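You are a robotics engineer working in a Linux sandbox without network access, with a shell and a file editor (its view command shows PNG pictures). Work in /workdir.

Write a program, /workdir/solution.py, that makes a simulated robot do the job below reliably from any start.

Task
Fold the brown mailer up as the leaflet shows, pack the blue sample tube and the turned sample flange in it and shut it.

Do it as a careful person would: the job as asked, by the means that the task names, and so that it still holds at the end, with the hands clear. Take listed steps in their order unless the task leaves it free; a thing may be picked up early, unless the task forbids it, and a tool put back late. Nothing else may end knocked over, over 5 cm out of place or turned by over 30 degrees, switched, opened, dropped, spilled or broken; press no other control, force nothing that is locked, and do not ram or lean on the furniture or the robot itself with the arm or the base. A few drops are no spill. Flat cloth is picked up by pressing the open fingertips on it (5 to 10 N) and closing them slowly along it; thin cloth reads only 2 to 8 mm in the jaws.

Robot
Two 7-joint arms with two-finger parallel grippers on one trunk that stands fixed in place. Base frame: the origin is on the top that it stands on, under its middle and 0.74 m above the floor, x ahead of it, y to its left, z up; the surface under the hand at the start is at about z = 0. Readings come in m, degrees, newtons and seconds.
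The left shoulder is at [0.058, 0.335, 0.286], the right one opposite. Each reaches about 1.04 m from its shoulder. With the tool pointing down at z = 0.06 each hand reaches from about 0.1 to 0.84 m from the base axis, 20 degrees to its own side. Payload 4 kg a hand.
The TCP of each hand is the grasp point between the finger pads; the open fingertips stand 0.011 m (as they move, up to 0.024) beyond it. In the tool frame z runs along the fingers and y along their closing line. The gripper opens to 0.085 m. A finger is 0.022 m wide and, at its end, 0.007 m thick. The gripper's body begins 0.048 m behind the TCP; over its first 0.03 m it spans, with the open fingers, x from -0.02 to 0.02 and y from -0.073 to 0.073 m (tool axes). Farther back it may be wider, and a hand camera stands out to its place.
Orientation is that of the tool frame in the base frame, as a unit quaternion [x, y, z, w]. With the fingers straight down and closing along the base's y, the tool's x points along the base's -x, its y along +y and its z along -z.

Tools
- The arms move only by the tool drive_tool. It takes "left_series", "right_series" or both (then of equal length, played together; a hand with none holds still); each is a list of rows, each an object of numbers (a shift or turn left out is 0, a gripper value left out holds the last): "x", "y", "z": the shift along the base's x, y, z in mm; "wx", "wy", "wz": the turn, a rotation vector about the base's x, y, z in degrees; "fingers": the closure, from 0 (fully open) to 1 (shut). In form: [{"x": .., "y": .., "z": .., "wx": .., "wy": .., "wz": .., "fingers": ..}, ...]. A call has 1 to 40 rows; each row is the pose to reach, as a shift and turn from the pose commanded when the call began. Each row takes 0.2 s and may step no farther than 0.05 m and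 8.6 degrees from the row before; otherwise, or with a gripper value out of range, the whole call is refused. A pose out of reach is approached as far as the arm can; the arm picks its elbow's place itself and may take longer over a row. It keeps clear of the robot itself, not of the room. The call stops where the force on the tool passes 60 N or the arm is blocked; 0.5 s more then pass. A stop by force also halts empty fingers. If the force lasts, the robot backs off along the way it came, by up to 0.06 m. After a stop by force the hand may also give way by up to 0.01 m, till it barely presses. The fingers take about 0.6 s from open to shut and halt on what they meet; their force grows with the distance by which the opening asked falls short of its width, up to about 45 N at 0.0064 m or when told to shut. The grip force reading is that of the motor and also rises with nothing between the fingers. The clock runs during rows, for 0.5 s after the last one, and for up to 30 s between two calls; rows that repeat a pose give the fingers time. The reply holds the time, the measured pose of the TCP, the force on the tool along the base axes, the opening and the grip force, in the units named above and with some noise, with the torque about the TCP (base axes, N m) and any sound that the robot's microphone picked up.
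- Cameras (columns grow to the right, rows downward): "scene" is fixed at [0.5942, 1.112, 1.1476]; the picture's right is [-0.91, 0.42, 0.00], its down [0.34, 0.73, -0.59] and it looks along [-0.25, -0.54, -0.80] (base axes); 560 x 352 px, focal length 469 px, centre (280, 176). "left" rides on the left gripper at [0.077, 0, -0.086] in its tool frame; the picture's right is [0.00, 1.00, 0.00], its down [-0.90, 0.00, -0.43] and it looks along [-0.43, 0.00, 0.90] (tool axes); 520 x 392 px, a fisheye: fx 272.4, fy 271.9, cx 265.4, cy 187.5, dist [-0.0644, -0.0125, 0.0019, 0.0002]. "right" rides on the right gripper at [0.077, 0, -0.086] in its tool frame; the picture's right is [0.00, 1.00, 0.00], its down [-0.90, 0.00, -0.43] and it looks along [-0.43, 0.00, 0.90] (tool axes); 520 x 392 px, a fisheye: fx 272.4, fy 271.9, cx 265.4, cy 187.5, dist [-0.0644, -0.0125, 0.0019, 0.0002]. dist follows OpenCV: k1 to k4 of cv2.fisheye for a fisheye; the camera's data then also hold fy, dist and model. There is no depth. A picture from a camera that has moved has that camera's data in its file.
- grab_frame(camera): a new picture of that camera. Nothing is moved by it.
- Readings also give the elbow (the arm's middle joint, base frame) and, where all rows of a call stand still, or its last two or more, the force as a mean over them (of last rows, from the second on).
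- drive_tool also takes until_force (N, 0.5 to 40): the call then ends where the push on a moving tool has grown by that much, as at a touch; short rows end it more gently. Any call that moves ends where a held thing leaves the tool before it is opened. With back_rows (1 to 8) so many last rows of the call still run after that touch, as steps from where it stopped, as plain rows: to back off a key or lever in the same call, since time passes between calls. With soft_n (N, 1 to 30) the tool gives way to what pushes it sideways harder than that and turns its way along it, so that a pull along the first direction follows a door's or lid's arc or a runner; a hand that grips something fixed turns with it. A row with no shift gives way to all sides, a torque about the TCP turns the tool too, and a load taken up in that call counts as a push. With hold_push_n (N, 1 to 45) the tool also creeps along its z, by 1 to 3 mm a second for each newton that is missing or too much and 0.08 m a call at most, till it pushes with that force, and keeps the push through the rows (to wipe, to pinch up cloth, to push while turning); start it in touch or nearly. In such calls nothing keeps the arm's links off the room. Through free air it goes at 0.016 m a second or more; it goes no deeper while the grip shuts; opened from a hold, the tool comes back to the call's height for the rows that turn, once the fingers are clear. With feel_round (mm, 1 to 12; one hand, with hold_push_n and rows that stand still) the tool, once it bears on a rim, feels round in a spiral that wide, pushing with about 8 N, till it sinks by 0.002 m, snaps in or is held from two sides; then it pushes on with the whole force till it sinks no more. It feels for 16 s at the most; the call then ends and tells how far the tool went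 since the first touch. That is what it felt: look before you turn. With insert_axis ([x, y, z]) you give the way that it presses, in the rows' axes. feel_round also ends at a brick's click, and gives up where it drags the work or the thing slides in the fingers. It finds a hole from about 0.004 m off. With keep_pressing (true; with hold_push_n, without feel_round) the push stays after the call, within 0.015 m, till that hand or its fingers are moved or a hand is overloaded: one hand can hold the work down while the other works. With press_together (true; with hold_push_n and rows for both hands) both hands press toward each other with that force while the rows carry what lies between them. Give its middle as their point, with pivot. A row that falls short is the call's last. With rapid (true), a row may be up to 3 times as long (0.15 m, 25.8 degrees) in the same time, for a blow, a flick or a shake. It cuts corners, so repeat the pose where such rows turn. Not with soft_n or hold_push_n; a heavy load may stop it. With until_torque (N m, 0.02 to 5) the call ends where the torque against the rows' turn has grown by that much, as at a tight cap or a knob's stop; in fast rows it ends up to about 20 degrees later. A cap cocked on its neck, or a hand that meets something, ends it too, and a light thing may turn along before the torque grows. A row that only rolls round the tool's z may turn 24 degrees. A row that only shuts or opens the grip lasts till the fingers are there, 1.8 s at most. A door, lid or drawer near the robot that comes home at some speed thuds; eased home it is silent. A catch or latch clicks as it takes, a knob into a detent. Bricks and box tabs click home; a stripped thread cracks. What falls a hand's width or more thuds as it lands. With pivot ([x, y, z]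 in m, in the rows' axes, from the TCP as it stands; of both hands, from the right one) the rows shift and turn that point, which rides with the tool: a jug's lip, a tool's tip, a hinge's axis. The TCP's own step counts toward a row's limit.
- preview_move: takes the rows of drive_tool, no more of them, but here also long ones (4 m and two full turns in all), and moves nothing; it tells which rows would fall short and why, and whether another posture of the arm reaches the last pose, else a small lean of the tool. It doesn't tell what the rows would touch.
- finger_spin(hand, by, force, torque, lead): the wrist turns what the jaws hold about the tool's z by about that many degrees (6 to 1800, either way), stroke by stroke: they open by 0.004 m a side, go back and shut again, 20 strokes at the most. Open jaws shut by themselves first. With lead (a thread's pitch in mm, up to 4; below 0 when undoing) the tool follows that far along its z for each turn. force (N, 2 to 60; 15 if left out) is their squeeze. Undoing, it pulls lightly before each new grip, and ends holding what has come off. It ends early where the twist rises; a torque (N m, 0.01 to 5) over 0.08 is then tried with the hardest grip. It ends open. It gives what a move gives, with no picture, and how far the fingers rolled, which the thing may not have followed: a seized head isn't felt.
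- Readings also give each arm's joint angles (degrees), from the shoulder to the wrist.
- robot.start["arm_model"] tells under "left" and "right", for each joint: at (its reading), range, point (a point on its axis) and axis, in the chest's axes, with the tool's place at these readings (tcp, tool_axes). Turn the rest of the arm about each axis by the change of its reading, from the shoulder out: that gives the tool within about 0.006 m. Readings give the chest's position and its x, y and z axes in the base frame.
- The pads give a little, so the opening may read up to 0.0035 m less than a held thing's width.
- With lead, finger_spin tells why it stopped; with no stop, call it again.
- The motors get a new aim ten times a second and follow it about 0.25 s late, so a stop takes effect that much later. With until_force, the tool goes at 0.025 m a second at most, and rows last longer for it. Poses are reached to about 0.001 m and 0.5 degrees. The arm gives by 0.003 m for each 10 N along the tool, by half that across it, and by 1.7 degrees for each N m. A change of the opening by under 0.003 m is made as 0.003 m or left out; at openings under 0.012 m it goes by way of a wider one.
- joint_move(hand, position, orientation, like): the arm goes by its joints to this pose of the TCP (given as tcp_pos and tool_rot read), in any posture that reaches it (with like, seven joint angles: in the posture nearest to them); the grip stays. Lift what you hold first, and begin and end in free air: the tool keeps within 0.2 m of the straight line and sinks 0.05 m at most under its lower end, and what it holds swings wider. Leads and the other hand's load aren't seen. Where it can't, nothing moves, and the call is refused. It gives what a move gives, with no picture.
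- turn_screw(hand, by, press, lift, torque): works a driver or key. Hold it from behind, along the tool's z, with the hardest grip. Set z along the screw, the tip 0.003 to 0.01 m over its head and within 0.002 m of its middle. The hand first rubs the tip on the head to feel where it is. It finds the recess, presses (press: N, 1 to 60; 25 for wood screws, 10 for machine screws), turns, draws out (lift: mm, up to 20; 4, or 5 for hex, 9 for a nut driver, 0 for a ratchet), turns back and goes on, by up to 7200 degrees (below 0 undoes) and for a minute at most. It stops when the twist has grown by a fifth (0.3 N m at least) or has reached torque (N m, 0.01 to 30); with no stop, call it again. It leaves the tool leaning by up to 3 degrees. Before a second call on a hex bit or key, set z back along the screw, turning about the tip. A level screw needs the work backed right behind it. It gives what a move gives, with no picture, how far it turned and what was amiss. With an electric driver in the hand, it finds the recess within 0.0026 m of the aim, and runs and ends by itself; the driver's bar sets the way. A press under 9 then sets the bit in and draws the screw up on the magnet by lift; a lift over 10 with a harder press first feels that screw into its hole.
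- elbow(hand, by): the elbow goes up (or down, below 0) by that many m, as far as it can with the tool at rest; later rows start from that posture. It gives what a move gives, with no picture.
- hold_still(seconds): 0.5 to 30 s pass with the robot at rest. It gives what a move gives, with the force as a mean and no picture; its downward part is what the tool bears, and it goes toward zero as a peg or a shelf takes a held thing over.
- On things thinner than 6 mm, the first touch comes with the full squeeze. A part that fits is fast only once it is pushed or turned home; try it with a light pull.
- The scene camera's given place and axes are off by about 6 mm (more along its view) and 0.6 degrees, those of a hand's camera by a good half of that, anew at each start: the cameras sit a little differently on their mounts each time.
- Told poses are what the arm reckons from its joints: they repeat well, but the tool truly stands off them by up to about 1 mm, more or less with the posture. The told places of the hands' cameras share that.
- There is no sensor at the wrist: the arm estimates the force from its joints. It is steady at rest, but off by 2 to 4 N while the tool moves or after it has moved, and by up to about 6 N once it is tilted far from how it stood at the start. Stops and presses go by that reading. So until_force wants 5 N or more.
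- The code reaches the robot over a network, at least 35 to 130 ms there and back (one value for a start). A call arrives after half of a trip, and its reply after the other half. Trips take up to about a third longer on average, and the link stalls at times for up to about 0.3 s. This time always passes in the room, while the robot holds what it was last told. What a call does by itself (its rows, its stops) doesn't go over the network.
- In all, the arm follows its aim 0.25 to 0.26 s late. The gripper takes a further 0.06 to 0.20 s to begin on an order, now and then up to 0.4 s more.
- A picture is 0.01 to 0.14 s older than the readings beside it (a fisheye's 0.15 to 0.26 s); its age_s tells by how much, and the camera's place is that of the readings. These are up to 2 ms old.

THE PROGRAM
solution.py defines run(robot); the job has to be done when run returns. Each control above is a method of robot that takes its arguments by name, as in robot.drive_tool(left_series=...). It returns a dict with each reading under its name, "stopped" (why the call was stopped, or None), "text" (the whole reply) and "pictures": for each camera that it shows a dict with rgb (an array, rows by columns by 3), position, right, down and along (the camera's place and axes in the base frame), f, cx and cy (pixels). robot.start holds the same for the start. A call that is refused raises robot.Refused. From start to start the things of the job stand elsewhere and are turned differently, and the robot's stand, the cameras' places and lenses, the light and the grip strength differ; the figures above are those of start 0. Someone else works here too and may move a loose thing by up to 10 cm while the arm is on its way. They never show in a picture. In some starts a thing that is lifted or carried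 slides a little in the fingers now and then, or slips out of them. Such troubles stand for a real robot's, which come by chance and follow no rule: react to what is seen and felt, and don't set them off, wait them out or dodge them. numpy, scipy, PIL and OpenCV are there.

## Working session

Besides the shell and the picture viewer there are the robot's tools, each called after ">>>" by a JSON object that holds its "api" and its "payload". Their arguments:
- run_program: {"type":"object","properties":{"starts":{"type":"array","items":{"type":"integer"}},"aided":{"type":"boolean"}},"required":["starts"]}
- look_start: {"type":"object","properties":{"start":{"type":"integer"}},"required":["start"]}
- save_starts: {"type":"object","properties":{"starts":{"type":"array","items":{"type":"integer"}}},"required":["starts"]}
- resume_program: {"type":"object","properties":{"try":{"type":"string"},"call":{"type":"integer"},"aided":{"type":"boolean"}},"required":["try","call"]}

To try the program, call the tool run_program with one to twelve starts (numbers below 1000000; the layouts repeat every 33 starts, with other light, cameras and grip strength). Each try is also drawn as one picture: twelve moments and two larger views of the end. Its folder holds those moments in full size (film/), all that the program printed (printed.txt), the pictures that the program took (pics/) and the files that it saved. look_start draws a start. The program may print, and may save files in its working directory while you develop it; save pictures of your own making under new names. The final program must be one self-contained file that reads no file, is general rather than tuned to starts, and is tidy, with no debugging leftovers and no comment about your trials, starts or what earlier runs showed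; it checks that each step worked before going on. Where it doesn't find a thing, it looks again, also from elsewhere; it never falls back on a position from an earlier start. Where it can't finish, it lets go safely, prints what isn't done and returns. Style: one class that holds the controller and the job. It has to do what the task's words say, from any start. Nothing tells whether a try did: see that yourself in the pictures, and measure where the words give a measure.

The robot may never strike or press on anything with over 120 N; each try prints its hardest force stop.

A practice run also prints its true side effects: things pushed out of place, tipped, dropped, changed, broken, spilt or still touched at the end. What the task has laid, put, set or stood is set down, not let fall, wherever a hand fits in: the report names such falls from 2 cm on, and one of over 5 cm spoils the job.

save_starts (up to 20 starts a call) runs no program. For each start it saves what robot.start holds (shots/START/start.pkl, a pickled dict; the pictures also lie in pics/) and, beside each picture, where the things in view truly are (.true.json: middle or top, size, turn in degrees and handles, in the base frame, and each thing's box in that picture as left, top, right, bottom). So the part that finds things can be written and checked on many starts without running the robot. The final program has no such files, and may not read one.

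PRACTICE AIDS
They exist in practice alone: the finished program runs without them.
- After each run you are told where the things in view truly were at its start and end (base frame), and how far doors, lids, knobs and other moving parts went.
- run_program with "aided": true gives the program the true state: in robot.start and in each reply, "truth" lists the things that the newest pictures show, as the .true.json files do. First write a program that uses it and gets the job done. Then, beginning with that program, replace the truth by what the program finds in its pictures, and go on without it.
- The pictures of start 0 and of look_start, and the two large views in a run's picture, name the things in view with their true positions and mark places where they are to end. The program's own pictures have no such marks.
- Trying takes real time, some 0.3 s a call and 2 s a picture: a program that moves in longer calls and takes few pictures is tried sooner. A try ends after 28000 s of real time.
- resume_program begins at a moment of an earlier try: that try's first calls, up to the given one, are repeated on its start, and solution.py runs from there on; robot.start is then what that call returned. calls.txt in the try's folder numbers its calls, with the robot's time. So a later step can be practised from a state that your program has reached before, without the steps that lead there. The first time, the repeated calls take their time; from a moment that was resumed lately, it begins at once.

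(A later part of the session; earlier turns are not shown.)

```bash
cd /workdir; cat src/c_fold.py src/d_do.py
```

```text
    # ---- The folds

    @staticmethod
    def against(point, normal, rot, length=0.0):
        """Where the shut fingertips stand when they just touch a plane through a point from the normal's side."""
        depth = 11 * abs(normal @ rot[:, 0]) + 8 * abs(normal @ rot[:, 1]) + length * max(normal @ rot[:, 2], 0)
        return point + normal * depth

    @staticmethod
    def beside(point, outward, rot):
        """Where the shut fingertips stand when their end touches a point from a side."""
        return point + rot[:, :2] @ ([11, 8] * np.clip(4 * np.asarray(outward) @ rot[:, :2], -1, 1))

    def over_bend(self, sign, x, rot):
        """Keys that push the front (-1) or back (+1) wall over by its outer face, and let it come back."""
        keys = []
        for angle, then in ((90, None), (115, None), (135, None), (158 + 2 * sign, "dwell"), (110, None)):
            cos, sin = heading(angle)
            along, normal = np.array([0, sign * cos, sin]), np.array([0, sign * sin, -cos])
            touch = np.array([x, sign * 59, CARD / 2]) + 48 * along + CARD / 2 * normal
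            keys.append(Key(self.beside(touch, (0, sign, 0), rot), rot, 0, 10, then))
        return keys

    def rub(self, outward, camera, give, way):
        """Keys that set the shut fingertips down outside an edge and then lead their inner side along
        a way of (point, lean, pace)."""
        outward = np.array([*outward, 0.0])
        rots = [attitude(camera, lean * outward[:2]) for _, lean, _ in way]
        keys = [Key(self.beside(np.array(point, float), outward, rot), rot, 0, pace)
                for (point, _, pace), rot in zip(way, rots)]
        down = keys[0]._replace(tip=keys[0].tip + 20 * outward, pace=10, then="touch")
        return [withdrawn(down, 30), down, keys[0]._replace(then="feel", give=give * outward)] + keys[1:]

    def front_fold(self, shape):
        """Rub the front wall's edge up with a fingertip, then bend the wall past upright till it sets."""
        strokes = []
        for camera in ((0, -1), (1, 0), (-1, 0), (0, 1)):
            for x in (30, -30):
                keys = self.rub((0, -1), camera, 10, [
                    ((x, -59 - 62.5 * heading(angle)[0] + press, 62.5 * heading(angle)[1]), lean, 4) for
                    angle, lean, press in ((0, 0, 10), (10, 0, 10), (20, 0, 10), (30, 4, 9), (40, 10, 8), (48, 15, 6))])
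                rot = keys[-1].rot
                strokes.append(keys + self.over_bend(-1, x, rot) + [Key((x, -100, 50), rot), Key((x, -110, 90), rot)])
        return Fold("front wall", strokes, [shape] + [{**shape, "front": a} for a in (50, 90, 120, 145)]
                    + [{**shape, "front": 88, "front ear+": -20, "front ear-": -20}],
                    self.holds([(0, 15), (-25, 15), (25, 15), (0, 35)], 44), 40, {"front": 68}, (0, -6))

    def back_fold(self, shape):
        """Rub the tuck flap up as a handle and pull lid and back wall up by it, taut, so that the wall's
        crease is the one that gives. Then bend the wall past upright from behind till it sets."""
        strokes, slope = [], shape["back"] + shape["lid"] + shape["tuck"]
        hinge = np.array([0, 59, CARD / 2])
        root = self.on_card(shape, "tuck", 0, 236.4)[0]
        start = np.degrees(np.arctan2(*(root - hinge)[:0:-1]))
        for camera in (1, -1):
            keys = self.rub((0, 1), (camera, 0), 5, [((0, y, z), lean, 5) for y, z, lean in (
                (287.5, 0, 0), (285, 12, 0), (279, 24, 2), (270, 35, 6), (258, 44, 10), (243, 47, 12), (272, 72, 20))])
            rot, taut = attitude((camera, 0), (0, min(28, 105 - slope))), attitude((camera, 0), (0, 28))
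            grip = Key(root - 32 * rot[:, 2], rot, 30, 10, "grip")
            wide = grip._replace(tip=grip.tip + 14 * camera * -rot[:, 1], gap=70, then=None)
            keys = keys * (slope < 22) + [withdrawn(wide, 50), wide, grip]
            keys += [Key(hinge + (177.4 + pull) * np.r_[0, heading(angle)] - 32 * taut[:, 2], taut, 0, 10)
                     for angle, pull in ((10, 2), (20, 3), (30, 3), (45, 2), (60, 1), (75, 0), (92, -1)) if angle > min(start, 80)]
            keys.append(keys[-1]._replace(gap=40, then="pause"))
            keys.append(withdrawn(keys[-1], 45))
            rot = attitude((0, 1), (0, 30))
            keys += [Key((0, y, z), rot, 0, pace) for y, z, pace in (
                (255, 215, 25), (270, 140, 25), (246, 55, 25), (210, 12, 20), (140, 20, 12), (100, 31, 10), (86, 40, 10))]
            strokes.append(keys + self.over_bend(1, 0, rot) + [Key((0, 110, 50), rot), Key((0, 170, 60), rot)])
        return Fold("back wall", strokes, [shape] + [{**shape, "back": back, "lid": lid, "tuck": tuck} for back, lid, tuck in (
            (0, 0, 60), (45, 0, 17), (92, 0, -30), (82, -23, 5))],
                    [Key((x, -25, CARD), attitude((0, -1), (0, -15)), 44) for x in (0, 35, -35)], 32,
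                    {"back": 68}, (0, -2))

    def ear_fold(self, shape, side, sign):
        """Swing an ear of the front (-1) or back (+1) wall round, past square, till it sets."""
        wall = "back" if sign > 0 else "front"
        name = f"{wall} ear{'+' if side > 0 else '-'}"
        cos, sin = heading(shape[wall] if sign > 0 else 88)
        along, inward = np.array([0, sign * cos, sin]), np.array([0, -sign * sin, cos])
        outward = np.array([side, 0.0, 0.0])
        root = np.array([side * 100, sign * 59, CARD / 2])

        def key(angle, radius=40, off=0.0, pace=8):
            late = np.clip((angle - 20) / 70, 0, 1)
            rot = attitude((side, 0), (side * (34 - 20 * late), -10) if sign > 0 else (side * 10, 12 * late - 12))
            cos, sin = heading(angle)
            normal = sin * outward - cos * inward
            touch = (root + (20 + 8 * late) * along + radius * (cos * outward + sin * inward)
                     + (CARD / 2 + off) * normal)
            return Key(self.against(touch, normal, rot, 22), rot, 0, pace)

        start = min(shape[name], 0) - 10
        keys = [key(start, 85, 12, 20), key(start, 51, 15, 20)]
        keys.insert(0, keys[0]._replace(tip=keys[0].tip + 50 * UP))
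        keys += [key(10, 52), key(35, 49), key(60, 44), key(90), key(120), key(146)._replace(then="dwell"),
                 key(110), key(66, 42)]
        keys.append(keys[-1]._replace(tip=keys[-1].tip + 60 * UP + 15 * outward, pace=20))
        return Fold(name, [keys], [{**shape, name: a} for a in (shape[name], 90, 140, 80)],
                    self.holds([(-side * 35, -5), (-side * 55, -5)], 45) if sign > 0 else
                    self.wall_grips((-side * 30, -side * 55)), 20, {name: 62})

    @staticmethod
    def straddle(side, inner, outer, pace=4, then=None):
        """The key that puts the ends of the two pads at two places (x, z) across a side wall."""
        (x, z), (across, rise) = np.add(inner, outer) / 2, np.subtract(outer, inner)
        lean = np.degrees(np.arctan2(-rise, across))
        return Key((side * x, -2, z), attitude((0, -1), (side * lean, 0)), np.hypot(across, rise), pace, then)

    def side_fold(self, shape, side, holds):
        """Rub a side wall's edge up, pinch it and raise the wall, then press the strip on its top flat till it sets."""
        mark = "+" if side > 0 else "-"

        def bent(outer, top, inner):
            return {**shape, "outer" + mark: outer, "top" + mark: top, "inner" + mark: inner}

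        def pinch(stage, gap=0, then=None):
            touch, normal = self.on_card(stage, "inner" + mark, side * 205, -2)
            lean = np.degrees(np.arctan2(-normal[2], side * normal[0]))
            return Key(touch - CARD / 2 * normal, attitude((0, -1), (side * lean, 0)), gap, 10, then)

        keys = self.rub((side, 0), (0, -1), 5, [((side * x, -2, z), lean, pace) for x, z, lean, pace in (
            (230, 0, 0, 4), (229, 12, 0, 5), (224, 30, 4, 6), (213, 46, 10, 6), (203, 52, 10, 6), (225, 75, 20, 15))])
        grip = pinch(bent(0, 10, 42), 58, "grip")
        keys += [grip._replace(tip=grip.tip + [side * 32, 0, rise], pace=20, then=None) for rise in (45, 0)]
        keys += [grip, pinch(bent(20, 10, 32)), pinch(bent(45, 10, 24)), pinch(bent(80, 7, 10), 0, "dwell"),
                 pinch(bent(60, 10, 20)), pinch(bent(50, 10, 20), 30)]
        keys.append(withdrawn(keys[-1], 45))
        for x, z, lean, pace, then in (
                (235, 125, 25, 25, None), (230, 32, 30, 25, None), (176, 34, 30, 15, None), (158, 57, 28, 8, None),
                (136, 72, 22, 8, None), (111, 78, 14, 6, None), (104, 73, 8, 3, None), (97, 69, 4, 3, None),
                (89, 67, 0, 3, None), (88, 61, 0, 3, "dwell"), (90, 74, 0, 4, None), (120, 92, 10, 10, None),
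                (175, 85, 20, 15, None), (190, 130, 20, 25, None)):
            rot = attitude((0, -1), (side * lean, 0))
            keys.append(Key(self.beside(np.array([side * x, -2, z]), (side, 0, 0), rot), rot, 0, pace, then))
        return Fold("side wall" + mark, [keys], [bent(*angles) for angles in (
            (0, 0, 0), (45, 10, 24), (90, 20, 20), (90, 80, 15), (52, 48, 15))], holds, 20,
                    {"outer" + mark: 35, "top" + mark: 25})

    def lock_fold(self, shape, side, holds):
        """Roll a creased side wall over the ears, pinch its foot to the outer wall and press its tabs home."""
        mark = "+" if side > 0 else "-"
        keys = [self.straddle(side, *key) for key in (
            ((175, 135), (222, 112), 20), ((170, 84), (217, 60), 20), ((115, 86), (162, 58), 10), ((87, 82), (136, 54), 8),
            ((68, 74), (118, 46), 6), ((60, 62), (109, 42), 5), ((63, 50), (108, 38)), ((68, 38), (108, 32)),
            ((72, 24), (108, 22)), ((76, 13), (107, 13)), ((88, 12), (106, 12)), ((100, 11), (100, 11), 4, "pause"),
            ((60, 14), (140, 14), 20, "pause"), ((60, 90), (140, 90), 20), ((100, 85), (100, 85), 20, "pause"),
            ((100, 70), (100, 70), 8), ((100, 54), (100, 54), 3, "pause"), ((100, 70), (100, 70), 5),
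            ((100, 120), (100, 120), 25))]
        shapes = [shape, {**shape, "outer" + mark: 90, "top" + mark: 70, "inner" + mark: 25}, {**shape, **LOCKED[side]}]
        return Fold("inner wall" + mark, [keys], shapes, holds, 20,
                    {"outer" + mark: 82, "top" + mark: 70, "inner" + mark: 70})

    @staticmethod
    def ear_grips(side):
        """Ways to pinch a back ear and stand the back wall upright with it."""
        hinge, tilt = np.array([0, 59, CARD / 2]), turn((1, 0, 0), 14)
        grips = [Key(np.array([side * 102, 36, 30]), attitude((0, camera), (0, lean)), 40, 15, "grip")
                 for camera in (-1, 1) for lean in (0, -12, 12, -25)]
        return [key._replace(give=Key(hinge + tilt @ (key.tip - hinge) - 3 * UP, tilt @ key.rot, 0, 4)) for key in grips]

    @staticmethod
    def wall_grips(places, press=5):
        """Ways to pinch the standing front wall, upright ones first, and press it down by some mm."""
        grips = [Key((x, -60, 34), attitude((camera, 0), (lean, -2)), 44, 15, "grip")
                 for lean in (0, 15, -15, 28, -28) for x in places for camera in (1, -1)]
        return [key._replace(give=Key(key.tip - press * UP, key.rot, 0, 4)) if press else key for key in grips]

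    @staticmethod
    def on_card(shape, name, x, y):
        """Where a point on the underside of the flat blank is in a shape, and the normal there."""
        rot, shift = panel_frames(shape)[name]
        return rot @ [x, y, 0] + shift, -rot[:, 2]

    def wing_fold(self, shape, side):
        """Swing a wing of the lid round from behind, past square, while the other hand pinches the lid."""
        name = "wing" + ("+" if side > 0 else "-")
        keys = []
        for angle, lean, off, pace, then in (
                (0, (34, 24), 16, 15, None), (0, (34, 24), 0, 8, None), (25, (34, 18), 0, 8, None),
                (55, (34, 12), 0, 8, None), (85, (30, 6), 0, 8, None), (115, (26, 0), 0, 8, None),
                (148, (22, 0), 0, 8, "dwell"), (115, (26, 0), 0, 10, None), (75, (30, 6), 12, 12, None)):
            rot = attitude((side, 0), (side * lean[0], lean[1]))
            touch, normal = self.on_card({**shape, name: angle}, name, side * 130, 185)
            keys.append(Key(self.beside(touch + off * normal, normal, rot), rot, 0, pace, then))
        keys = [withdrawn(keys[0], 60)] + keys + [withdrawn(keys[-1], 60)]
        grips = []
        for x in (0, -30):
            touch, normal = self.on_card(shape, "lid", side * x, 226)
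            grips += [Key(touch - CARD / 2 * normal, attitude((camera, 0), (lean, self.slope(normal))), 70, 15, "grip")
                      for lean in (0, -side * 12) for camera in (-side, side)]
        return Fold(name, [keys], [{**shape, name: angle} for angle in (0, 60, 148, 86)], grips, 0, {name: 72})

    @staticmethod
    def slope(normal):
        """How far a panel with some normal leans back."""
        return -np.degrees(np.arctan2(normal[2], normal[1]))

    def tuck_fold(self, shape):
        """Pinch the tuck flap and bend it forward while the lid goes back, till both creases set."""
        strokes = []
        shapes = [{**shape, "lid": lid, "tuck": tuck} for lid, tuck in (
            (shape["lid"], shape["tuck"]), (-36, 40), (-48, 62), (-58, 84), (-66, 104), (-52, 80), (-38, 58))]
        for x, camera in ((0, 1), (0, -1), (45, 1), (-45, -1)):
            keys = []
            for stage, then in zip(shapes, ("grip", None, None, None, "dwell", None, None)):
                touch, normal = self.on_card(stage, "tuck", x, 266)
                rot = attitude((camera, 0), (0, self.slope(normal)))
                keys.append(Key(touch - CARD / 2 * normal, rot, 60 * (then == "grip"), 10, then))
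            keys.append(keys[-1]._replace(gap=40, pace=15, then="pause"))
            strokes.append([withdrawn(keys[0], 60)] + keys + [withdrawn(keys[-1], 60)])
        return Fold("tuck flap", strokes, shapes, self.wall_grips((65, -65)), 0, {"tuck": 42})

    def lid_fold(self, shape):
        """Swing the lid over with one finger, turn the tuck flap in with the other and press the lid home."""
        strokes = []
        way = ((shape["lid"], 32, 12), (shape["lid"], 32, 0), (-15, 32, 0), (5, 32, 0), (25, 28, 0), (42, 18, 0), (55, 6, 0))
        for camera in (1, -1):
            def key(rear, front, pace=8, then=None):
                """The key that puts the ends of the two pads at two places."""
                _, across, drop = rear - front
                return Key((rear + front) / 2, attitude((camera, 0), (0, -np.degrees(np.arctan2(drop, across)))),
                           np.hypot(across, drop), pace, then)

            def on_lid(lid, off=0):
                touch, normal = self.on_card({**shape, "lid": lid}, "lid", 0, 208)
                return touch + off * normal

            def ahead(rear, lean, gap):
                return rear + gap * np.array([0, -heading(lean)[0], heading(lean)[1]])

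            keys = [key(on_lid(lid, off), ahead(on_lid(lid, off), lean, 82), 10) for lid, lean, off in way]
            keys += [key(on_lid(lid), self.on_card({**shape, "lid": lid, "tuck": tuck}, "tuck", 0, 236.4 + radius)[0], 5)
                     for lid, tuck, radius in ((56, 62, 36), (56, 88, 34), (57, 112, 32), (63, 112, 31), (70, 107, 28))]
            keys += [key(on_lid(lid), ahead(on_lid(lid), lean, gap), pace, then) for lid, lean, gap, pace, then in (
                (72, -15, 62, 8, None), (82, -5, 62, 5, None), (94, -5, 62, 3, "dwell"), (80, -5, 62, 3, None))]
            strokes.append([withdrawn(keys[0], 70)] + keys + [withdrawn(keys[-1], 70)])
        holds = [Key((side * 107, -8, 66), attitude((side * camera, 0), (side * lean, 0)), 50)
                 for lean in (20, 30) for camera in (1, -1) for side in (1, -1)]
        shapes = [{**shape, "lid": lid, "tuck": tuck} for lid, tuck in ((shape["lid"], 58), (0, 58), (30, 58), (56, 58))]
        return Fold("lid", strokes, shapes + [FOLDED], holds, 20, {"lid": 84, "tuck": 80})

    @staticmethod
    def holds(places, gap):
        """Ways to press both fingertips on the mailer's floor, upright ones first."""
        return [Key((x, y, CARD), attitude(heading(camera), lean * heading(camera)), gap)
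                for lean in (0, 15, -15, 28, -28) for x, y in places for camera in range(0, 360, 30)
                if abs(y) + (gap / 2 + 7) * abs(heading(camera)[0]) + 11 * abs(heading(camera)[1]) < 52]
    # ---- Doing a fold

    def approach(self, hand, keys, poses=None, pose=None):
        """Bring a hand to the first of some keys, with the other hand out of the way of them all."""
        poses = self.pose[None] if poses is None else poses
        arms = [self.reach(hand, *tool_pose(poses, key), key.gap)[2:] for key in keys]
        swept = np.vstack([balls for balls, _ in arms]).reshape(-1, 3), np.tile(arms[0][1], len(keys) * len(poses))
        if self.holder is None and ball_gap(*swept, *self.present_balls(OTHER[hand])) < 0.04:
            self.park(OTHER[hand], swept)
        self.travel(hand, *tool_pose(self.pose if pose is None else pose, keys[0]), keys[0].gap)

    def take_hold(self, hand, key, force):
        """Press the fingertips on the card or, for a key that says so, pinch it between them."""
        if key.then == "grip":
            self.approach(hand, [withdrawn(key, 65), key])
            self.glance(hand)
            self.stroke(hand, [key])
            if key.give:
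                self.stroke(hand, [key.give])
        else:
            self.approach(hand, [raised(key, 70), key])
            self.glance(hand)
            self.bear_on(hand, key, force)
        self.holder = hand

    def bear_on(self, hand, key, force):
        """Lower a hand onto the card till it presses with about a force."""
        touch = tool_pose(self.pose, raised(key, 0))[0]
        self.move(hand, touch + 0.008 * UP)
        unloaded, depth = self.force(hand)[2], force * 0.0003
        for _ in range(7):
            self.move(hand, touch - depth * UP, pace=0.005)
            pressed = self.force(hand)[2] - unloaded
            if abs(force - pressed) < 2.0 + 0.08 * force:
                return
            if self.measured(hand)[0][2] < touch[2] - 0.008:
                break
            depth += np.clip(depth * (force / max(pressed, 1.0) - 1), -0.012, 0.012)
        raise Failed(f"the {hand} hand finds nothing to press on")

    def let_go(self, key):
        hand, self.holder = self.holder, None
        if key.then == "grip":
            key = (key.give or key)._replace(gap=key.gap, pace=15, then="pause")
            self.stroke(hand, [key, withdrawn(key, 65)])
        else:
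            self.stroke(hand, [raised(key, 10)._replace(pace=10), raised(key, 80)._replace(pace=40)])

    def stroke(self, hand, keys):
        """Lead a hand through keys. After a touch, heights count from the table as it was felt."""
        way, lift = [], 0.0
        for index, key in enumerate(keys):
            position, rot = tool_pose(self.pose, key)
            way.append((position + (lift - 0.002 * (key.then == "touch")) * UP, rot, key.gap, key.pace / 1000))
            if key.then or index == len(keys) - 1:
                if not self.drive({hand: way}):
                    raise Failed(f"the {hand} hand was stopped in a fold")
                way = []
            if key.then == "touch":
                lift = self.measured(hand)[0][2] - position[2] - 0.0003
            elif key.then == "feel":
                self.feel_edge(hand, key, lift)
            elif key.then == "dwell":
                self.call("hold_still", seconds=7)
            elif key.then == "grip":
                self.move(hand, tool_pose(self.pose, key._replace(gap=0))[0], gap=0, pace=0.005)
                if not 0.7 < self.opening(hand) < 8:
                    raise Failed(f"the card is not between the fingers of the {hand} hand")

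    def feel_edge(self, hand, key, lift):
        """Correct the mailer's pose till the arm gives as much as a key against an edge asks for."""
        outward = spin(self.pose[2]) @ unit(key.give)
        for _ in range(5):
            missing = np.linalg.norm(key.give) / 1000 - (self.measured(hand)[0] - self.aim[hand][0]) @ outward
            if -0.0012 < missing < 0.0002 * np.linalg.norm(key.give):
                return
            self.pose = self.pose - missing * outward
            self.move(hand, tool_pose(self.pose, key)[0] + lift * UP, pace=0.004)
        raise Failed(f"the {hand} hand does not find the edge of the card")

    def perform(self, fold, worker, keys, hold):
        self.take_hold(OTHER[worker], hold, fold.force)
        if any(fold.brace):
            self.move(self.holder, self.aim[self.holder][0] + spin(self.pose[2]) @ [*fold.brace, 0] / 1000)
        self.approach(worker, keys)
        self.stroke(worker, keys[1:])
        self.shape = fold.shapes[-1]
        self.let_go(hold)


    def attempt(self, action, *arguments):
        """Do something that may be tried again; if it fails, let go and draw the hands clear."""
        try:
            action(*arguments)
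            return True
        except Failed as trouble:
            print(f"Trouble: {trouble}.")
            self.back_off()
            return False

    def back_off(self):
        """Open what the fingers pinch and draw the hands back out of the work, the holding one last."""
        hands, self.holder = sorted(HANDS, key=lambda hand: hand == self.holder), None
        for hand in hands:
            position, rot = self.aim[hand] = self.measured(hand)
            if position[2] < 0.26:
                if self.opening(hand) - self.gap[hand] > (4 if self.gap[hand] else 0.7):
                    self.move(hand, gap=min(self.opening(hand) + 25, OPEN))
                self.move(hand, position - np.clip(0.17 - position[2], 0.06, 0.12) * rot[:, 2], pace=0.015)
```

```bash
cd /workdir; cat src/e_plan.py
```

```text
    # ---- Where to do a fold

    def usable_holds(self, fold):
        """For each stroke of a fold: the holds that keep clear of it and of the card, with their clearance."""
        if id(fold) not in self.hold_lists:
            cloud = np.vstack([card_points(shape, 8) for shape in fold.shapes] + [UP[None]])
            card = cKDTree(cloud[cloud[:, 2] > 0.012])
            radii = hand_balls(0)[1]
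            holders = np.array([key_balls(raised(hold, 0))[0] for hold in fold.holds])
            room = np.min([card.query(holders + height * UP)[0] - radii for height in (0, 0.03, 0.07)], 0) + 0.008
            room = room[:, 9 * (fold.holds[0].tip[2] > 2 * CARD):].min(-1)
            lists = []
            for keys in fold.strokes:
                gaps = np.min([ball_gap(key_balls(key)[0], radii, holders, radii) for key in keys], 0) - 0.008
                lists.append([(hold, clear + 0.01) for hold, clear in zip(fold.holds, np.minimum(room, gaps)) if clear > 0.002])
            self.hold_lists[id(fold)] = (fold, lists)
        return self.hold_lists[id(fold)][1]

    def card_slack(self, poses, shapes):
        """Clearance of the mailer in some shapes, at many poses. Flat card passes under the trunk."""
        cloud = np.vstack([card_points(shape, 30, filled=False) for shape in shapes])
        cloud = cloud[np.unique(np.round(cloud / 0.025), axis=0, return_index=True)[1]]
        floor = np.array([[x, y, 0] for x in (-0.1, 0.1) for y in (-0.06, 0.06)])
        slack = self.table_margin(placed(poses, floor)).min(-1) - 0.01
        for part in np.array_split(np.flatnonzero(slack > -0.03), 1 + len(poses) // 3000):
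            points = placed(poses[part], cloud)
            slack[part] = np.minimum(slack[part], self.room_distance(points).min(-1))
            if (cloud[:, 2] > 0.004).any():
                slack[part] = np.minimum(slack[part], self.trunk_distance(points[:, cloud[:, 2] > 0.004]).min(-1))
        return slack

    @staticmethod
    def footprint(shapes, keys=()):
        """A search tree of the places, in the mailer's frame, where card or fingers come near the table."""
        cloud = np.vstack([card_points(shape, 15) for shape in shapes] + [key_balls(key)[0] for key in keys])
        return cKDTree(cloud[cloud[:, 2] < 0.045, :2])

    def item_slack(self, poses, footprint, items=None):
        """Clearance of a footprint from the things to pack, at many poses of the mailer."""
        slack = np.ones(len(poses))
        for name, pose in (self.items if items is None else items).items():
            half, radius = ITEM_SIZES[name]
            for point in placed(pose, np.outer([-half, 0, half], [1, 0, 0])):
                offset = np.einsum("ni,nij->nj", point - poses * [1, 1, 0], spin(poses[:, 2]))
                slack = np.minimum(slack, footprint.query(offset[:, :2])[0] - radius - 0.01)
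        return slack

    def fold_slack(self, fold, poses, enough=0.03):
        """For each pose of the mailer: the best slack for a fold and the (hand, keys, hold) that give it."""
        base = self.card_slack(poses, fold.shapes)
        best, choice = np.zeros(len(poses)), np.full(len(poses), None)
        for keys, holds in zip(fold.strokes, self.usable_holds(fold)):
            for worker in HANDS:
                live = np.flatnonzero(np.minimum(base, enough) > best + 0.002)
                slack, roll, trail = base[live], None, []
                for index, key in enumerate(keys):
                    if not len(live):
                        break
                    position, rot = tool_pose(poses[live], key)
                    angles, room, balls, radii = self.reach(worker, position, rot, key.gap)
                    if key.then == "touch":
                        room = np.minimum(room, self.table_margin(position) - 0.015)
                    if roll is not None:
                        room[np.abs(angles[:, 5] - roll) > np.pi] = -1
                    if index % 3 == 1 or key.then:
                        trail.append(balls[:, 8:].astype(np.float32))
                    keep = np.minimum(slack, room) > best[live]
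                    live, slack, roll = live[keep], np.minimum(slack, room)[keep], angles[keep, 5]
                    trail = [part[keep] for part in trail]
                for hold, clear in holds:
                    todo = np.flatnonzero(np.minimum(np.minimum(slack, clear), enough) > best[live] + 0.002)
                    if not len(todo):
                        continue
                    room = np.minimum(slack[todo], clear)
                    for key in (withdrawn(hold, 65) if hold.then == "grip" else raised(hold, 70), hold):
                        _, more, balls, radii = self.reach(OTHER[worker], *tool_pose(poses[live[todo]], key), key.gap)
                        keep = np.minimum(room, more) > best[live[todo]]
                        todo, room, balls = todo[keep], np.minimum(room, more)[keep], balls[keep].astype(np.float32)
                    for part in trail:
                        room = np.minimum(room, ball_gap(part[todo], radii[8:], balls[:, 8:], radii[8:]) - 0.008)
                    for index, value in zip(live[todo], room):
                        if value > best[index]:
                            best[index], choice[index] = value, (worker, keys, hold)
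        return best, choice

    def handle_slack(self, hand, key, poses):
        return np.minimum(*(self.reach(hand, *tool_pose(poses, k), k.gap)[1] for k in (key, withdrawn(key, 65))))

    def cell(self, poses):
        """Indices of the grid poses nearest to some poses."""
        where = np.round(local(self.table, poses * [1, 1, 0])[..., :2] / GRID_STEP).astype(int)
        turn_index = np.round(poses[..., 2] / (2 * np.pi) * GRID[2]).astype(int)
        return np.ravel_multi_index((where[..., 0] + GRID[0] // 2, where[..., 1] + GRID[1] // 2, turn_index),
                                    GRID, mode=("clip", "clip", "wrap"))

    def chart(self, folds):
        """For a grid of mailer poses, find how much slack each fold has and where the mailer can be led."""
        cells = np.indices(GRID).reshape(3, -1).T
        self.grid = placed(self.table, (cells - np.array(GRID) // 2) * [GRID_STEP, GRID_STEP, 0])
        self.grid[:, 2] = cells[:, 2] * 2 * np.pi / GRID[2]
        edges = []
        for step in ((1, 0, 0), (0, 1, 0), (1, 1, 0), (1, -1, 0), (0, 0, 1)):
            target = np.ravel_multi_index((cells + step).T, GRID, mode=("clip", "clip", "wrap"))
            edges.append((np.arange(len(cells)), target, np.full(len(cells), 0.5 * np.linalg.norm(step))))
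        self.edges = [np.concatenate(part) for part in zip(*edges)]
        held = np.zeros(len(self.grid), bool)
        near = self.card_slack(self.grid, [FOLDED]) > 0
        for key in self.wall_grips((40, -40), 0)[::3]:
            for hand in HANDS:
                todo = np.flatnonzero(near & ~held)
                held[todo] = self.handle_slack(hand, key, self.grid[todo]) > 0.005
        near &= np.max([np.linalg.norm(self.grid[:, :2] - shoulder[:2], axis=1)
                        for shoulder in self.shoulder.values()], axis=0) < 0.95
        self.stages, self.push_ways = [], self.pushes()
        for fold in folds:
            slack, free = np.zeros(len(self.grid)), np.zeros(len(self.grid))
            slack[near] = self.fold_slack(fold, self.grid[near])[0]
            movable = held if self.stages else np.ones(len(self.grid), bool)
            free[movable] = self.card_slack(self.grid[movable], fold.shapes[:1])
            self.stages.append(Stage(slack, free, self.footprint(fold.shapes, fold.strokes[0]),
                                     self.footprint(fold.shapes[:1])))

    @staticmethod
    def risk(slack):
        """The cost, in seconds, of working with little slack."""
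        return np.where(slack > 0.003, 80 * np.clip(1 - slack / 0.028, 0, 1) ** 2, np.inf)

    def plan(self, first, item_cost):
        """For each fold from the first on: the cost of the rest if it is done at a grid pose, the cost if
        the mailer may be moved before, and the next grid pose on that way."""
        count, rest, policies = len(self.grid), 0.0, []
        for stage in self.stages[:first - 1 if first else None:-1]:
            here = rest + self.risk(stage.slack)
            live = np.flatnonzero(np.isfinite(here))
            here[live] += np.where(self.item_slack(self.grid[live], stage.busy) < 0.02, item_cost, 0)
            toll = np.where(stage.free > 0.008, np.where(stage.free > 0.025, 1.0, 4.0), np.inf)
            toll += 15 * (stage is self.stages[0])  # the flat blank has no handle and can only be pushed
            live = np.flatnonzero(np.isfinite(toll))
            toll[live] += np.where(self.item_slack(self.grid[live], stage.covered) < 0.012, item_cost / 10, 0)
            start, end, weight = self.edges
            weight = np.r_[weight * (toll[start] + toll[end]) / 2, here + 1]
            start, end = np.r_[start, np.full(count, count)], np.r_[end, np.arange(count)]
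            usable = np.isfinite(weight) & (start != end)
            graph = sparse.csr_matrix((weight[usable], (start[usable], end[usable])), (count + 1, count + 1))
            moved, onward = dijkstra(graph, False, count, return_predecessors=True)
            policies.insert(0, Policy(here, moved[:count] + REGRIP, onward[:count]))
            rest = np.minimum(here, moved[:count] + REGRIP)
        return policies

    def lead_way(self, stage, policy, shape, start):
        """Mailer poses, close together, that lead from a pose to where a fold is best done."""
        nearby = np.unique(self.cell(start + np.mgrid[-2:3, -2:3, -2:3].reshape(3, -1).T * [0.025, 0.025, 0.15]))
        offsets = self.grid[nearby] - start
        offsets[:, 2] = 0.25 * wrap(offsets[:, 2])
        cost = policy.moved[nearby] + 150 * np.linalg.norm(offsets, axis=1)
        if not np.isfinite(cost.min()):
            raise Failed("there is no way to lead the mailer to where the next fold can be done")
        cells = [nearby[cost.argmin()]]
        while policy.onward[cells[-1]] < len(self.grid):
            cells.append(policy.onward[cells[-1]])
        corners = np.vstack([start, self.grid[cells]])

        def slack(poses):
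            return np.minimum(self.card_slack(poses, [shape]), self.item_slack(poses, stage.covered))

        room, way, index = slack(corners), [start[None]], 0
        while index < len(corners) - 1:
            for goal in range(len(corners) - 1, index, -1):
                poses = between(way[-1][-1], corners[goal])
                if goal == index + 1 or (np.isfinite(policy.moved[self.cell(poses[3:])]).all() and
                                         slack(poses).min() >= min(room[index:goal + 1].min(), 0.02) - 0.002):
                    break
            way.append(poses[1:])
            index = goal
        return np.vstack(way)

    # ---- Moving the mailer

    def lead(self, way):
        """Slide the mailer along a way by its front wall, changing grips where needed."""
        while len(way) > 1:
            options = []
            for order, key in enumerate(self.wall_grips((40, -40), 0)):
                for hand in HANDS:
                    roll = self.joints(hand, *tool_pose(way, key))[0][:, 5]
                    slack = self.handle_slack(hand, key, way)
                    good = np.cumprod((slack > 0) & (np.abs(np.diff(roll, prepend=roll[0])) < 1)).sum()
                    if good > 1:
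                        options.append((good + 100 * min(slack[:good].min(), 0.02) - 0.02 * order, good, hand, key))
            if not options:
                raise Failed("no hand can lead the mailer on")
            _, good, hand, key = max(options, key=lambda option: option[0])
            self.approach(hand, [withdrawn(key, 65), key], way[:good])
            self.take_hold(hand, key, 0)
            goals = tool_pose(way[np.r_[2:good:2, good - 1]], key._replace(gap=0))
            if not self.drive({hand: [(position, rot, 0, 0.03) for position, rot in zip(*goals)]}):
                raise Failed("the mailer is stuck")
            self.pose, way = way[good - 1], way[good - 1:]
            self.let_go(key)

    @staticmethod
    def pushes():
        """Ways to move the flat blank, as (keys, direction, steps of the blank, steps of the hand).

        Pushed square at an edge, it slides in the way that costs the least friction work. Rubbed on
        top, it follows the fingertips half way, since they grip it no better than the table does.
        """
        edges = [((x, -121.5), 90, 76, (-20, 0, 20) if x == 0 else (0,)) for x in (-50, 0, 50)]
        edges.append(((0, 293), -90, 76, (-20, 0, 20)))
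        for side in (1, -1):
            inward = 90 + 90 * side
            edges += [((side * 235, 0), inward, 52, (-15, 15)), ((side * 145, 190), inward, 22, (0,)),
                      ((side * 154.5, -84), inward, 20, (0,)), ((side * 204, -54), 90 + 2.3 * side, 40, (0,)),
                      ((side * 204, 54), -90 - 2.3 * side, 40, (0,)), ((side * 154.5, 84), inward, 20, (0,)),
                      ((side * 86.5, 258), inward, 8, (0,)), ((side * 122, 218.8), -90 - 19.6 * side, 22, (0,)),
                      ((side * 142, -110.2), 90 + 29.8 * side, 8, (0,))]
        support, pushes = card_points({}, 15)[:, :2], []
        for point, inward, gap, offsets in edges:
            normal, along = heading(inward), heading(inward + 90)
            keys = [Key((*(point - 11 * normal), 0), attitude(camera * normal), gap) for camera in (1, -1)]
            for offset in offsets:
                contact = (point + offset * along) / 1000
                swing = (support - contact) @ [[0, 1], [-1, 0]]
                drift, rate = optimize.fmin(
                    lambda twist: np.linalg.norm(normal + twist[0] * along + twist[1] * swing, axis=1).sum(),
                    (0.1, 0.5), disp=False)
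                step = 0.02 * np.r_[normal + drift * along - rate * contact @ [[0, 1], [-1, 0]], rate]
                step[:2] = spin(step[2] / 2)[:2, :2] @ step[:2]
                steps = [np.zeros(3)]
                for _ in range(11):
                    steps.append(composed(steps[-1], step))
                pushes.append((keys, normal, np.array(steps), np.array(steps)))
        for middle, length in (((0, 0), 6), ((0, 190), 6), ((150, 0), 4), ((-150, 0), 4)):
            for direction in range(0, 360, 45):
                steps = np.outer(0.018 * np.arange(length), [*heading(direction), 0])
                keys = [Key((*(middle - 500 * steps[-1, :2]), CARD), attitude(heading(camera), lean * heading(camera)))
                        for lean in (0, 20) for camera in range(0, 360, 90)]
                pushes.append((keys, None, steps, 2 * steps))
        return pushes

    def possible_pushes(self, starts):
        """Every push that a hand can make from some poses, as (start's index, cost, whether a thing to
        pack is in its way, push)."""
        found = {}
        for number, (keys, inward, steps, hand_steps) in enumerate(self.push_ways):
            ways, tracks = composed(starts[:, None], steps), composed(starts[:, None], hand_steps)
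            card = self.card_slack(ways.reshape(-1, 3), [{}]).reshape(len(starts), -1)
            items = self.item_slack(ways.reshape(-1, 3), self.stages[0].covered).reshape(len(starts), -1)
            for key, hand in ((key, hand) for key in keys for hand in HANDS):
                position, rot = tool_pose(tracks, key)
                if self.joints(hand, position[:, 0], rot[:, 0])[1].max() < 0.015:
                    continue
                angles, slack, balls, radii = self.reach(hand, position, rot, key.gap)
                slack = np.minimum(slack, self.table_margin(position) - 0.04)
                slack[:, 0] -= 0.012
                good = ((slack > 0.003) & (card >= np.minimum(card[:, :1] - 0.001, 0.025))
                        & (np.abs(angles[..., 5] - angles[:, :1, 5]) < 2.5))
                blocked = np.maximum.accumulate((items < np.minimum(items[:, :1] - 0.001, 0.025))
                                                | ((self.item_distance(balls) - radii).min(-1) < 0.025), axis=1)
                cost = REGRIP + np.arange(len(steps)) + 300 * np.maximum(0.025 - np.minimum.accumulate(slack, axis=1), 0)
                for row, step in np.argwhere(np.cumprod(good, axis=1)[:, 1:]) + [0, 1]:
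                    if cost[row, step] < found.get((number, row, step), (0, np.inf))[1]:
                        found[number, row, step] = (row, cost[row, step], blocked[row, step], Push(
                            hand, key, inward, ways[row, :step + 1], tracks[row, :step + 1]))
        return list(found.values())

    def push_plan(self, fold, policy):
        """A good series of pushes toward a pose for the first fold that leaves room for error."""
        waiting, seen, best = [(0.0, 0.0, False, self.pose, [])], set(), (np.inf, [])
        for rounds in range(30):
            beam = []
            waiting.sort(key=lambda state: -state[0])
            while waiting and len(beam) < 24:
                state = waiting.pop()
                place = tuple(np.round(state[3] / [0.025, 0.025, 0.15]))
                if place not in seen and state[0] + 0.4 * state[1] + 10 < best[0]:
                    seen.add(place)
                    beam.append(state)
            if not beam or (best[1] and rounds > len(best[1]) + 1):
                break
            moves = self.possible_pushes(np.array([state[3] for state in beam]))
            states = [(beam[row][1] + cost + ITEM_COST * (blocked and not beam[row][2]), blocked or beam[row][2],
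                       push.way[-1], beam[row][4] + [push]) for row, cost, blocked, push in moves]
            if not states:
                continue
            costs, ends = np.array([state[0] for state in states]), np.array([state[2] for state in states])
            error = np.array([0.014 + 0.0012 * len(move[3].way) for move in moves])[:, None, None]
            around = self.cell(ends[:, None] + np.r_[np.zeros((1, 3)), np.eye(3), -np.eye(3)] * error * [1, 1, 4])
            moved = policy.moved[around[:, 0]]
            done = costs + np.minimum(policy.here[around], moved[:, None] + 120).mean(1)
            tried = np.argsort(done)[:40]
            done = done[tried] + self.risk(self.fold_slack(fold, ends[tried])[0]) / 2
            if done.min() < best[0]:
                best = (done.min(), states[tried[done.argmin()]][3])
            waiting += [(0.6 * state[0] + rest, *state) for state, rest in zip(states, moved) if np.isfinite(rest)]
        return best[1]

    def push(self, hand, key, inward, way, track):
        """Move the flat blank along a way, with the fingertips on the table at its edge or on top of it."""
        start = key if inward is None else key._replace(tip=key.tip - np.r_[14 * inward, 0])
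        self.approach(hand, [raised(start, 50), key], track)
        self.glance(hand)
        if inward is None:
            self.bear_on(hand, key, 14)
        else:
            self.stroke(hand, [start._replace(pace=10, then="touch")])
        height = self.aim[hand][0][2] + 0.0005 * (inward is not None)
        goals = [(np.r_[position[:2], height], rot, key.gap, 0.02) for position, rot in zip(*tool_pose(track, key))]
        if not self.drive({hand: goals}):
            raise Failed("the blank is stuck")
        self.pose = track[-1]
        self.stroke(hand, [raised(start, 3), raised(start, 60)._replace(pace=40)])
        self.pose = way[-1]

    def sweeps(self, index, policies, pose):
        """Where the mailer will probably be if a fold is done at a pose, as (poses, footprint) for all that follows."""
        swept = [(pose[None], self.stages[index].busy)]
        for stage, policy in zip(self.stages[index + 1:], policies[1:]):
            cells = [self.cell(pose)]
            if policy.moved[cells[0]] < policy.here[cells[0]]:
                while policy.onward[cells[-1]] < len(self.grid):
                    cells.append(policy.onward[cells[-1]])
                swept.append((self.grid[cells], stage.covered))
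                pose = self.grid[cells[-1]]
            swept.append((pose[None], stage.busy))
        return swept

    def ready(self, fold, stage, policies, patience):
        """The (hand, keys, hold) for a fold if the mailer is best left where it is for it."""
        (slack,), (choice,) = self.fold_slack(fold, self.pose[None])
        cell = self.cell(self.pose)
        rest = min(policies[1].here[cell], policies[1].moved[cell], 1e4) if policies[1:] else 0.0
        if self.item_slack(self.pose[None], stage.busy)[0] < 0.008:
            rest += ITEM_COST
        return choice if self.risk(slack) + rest < policies[0].moved[cell] + patience else None

    def bring(self, index, fold):
        """Move the mailer till a fold can be done; returns the working hand, its keys and the hold."""
        stage, flat, pushes = self.stages[index], index == 0, []
        if not flat:
            live = stage.slack > 0
            stage.slack[live] = np.maximum(self.fold_slack(fold, self.grid[live])[0], 1e-6)
        for attempt in range(28):
            policies = self.plan(index, ITEM_COST)
            choice = self.ready(fold, stage, policies, (8 if flat else 20) * attempt + 30 * flat)
            if choice:
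                swept = [(self.pose[None], stage.busy)]
            elif flat:
                pushes = self.push_plan(fold, policies[0])
                if not pushes:
                    break
                swept = [(push.way, self.footprint([{}], [push.key])) for push in pushes]
            else:
                swept = [(self.lead_way(stage, policies[0], fold.shapes[0], self.pose), stage.covered)]
            blocking = [name for name in self.items if self.blocks(name, *swept[0])]
            if blocking:
                self.attempt(self.put_aside, blocking[0], swept + self.sweeps(index, policies, swept[-1][0][-1]))
            elif choice:
                return choice
            else:
                self.attempt(*((self.push, *pushes[0]) if flat else (self.lead, swept[0][0])))
                self.locate()
        raise Failed(f"the mailer cannot be brought to where its {fold.name} can be folded")

    def blocks(self, name, poses, footprint):
        """Whether a thing to pack lies in the way of a footprint that goes through some poses."""
        slack = self.item_slack(poses, footprint, {name: self.items[name]})
        return slack.min() < 0.008 and (len(slack) == 1 or slack.min() < slack[0] - 0.001)
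```

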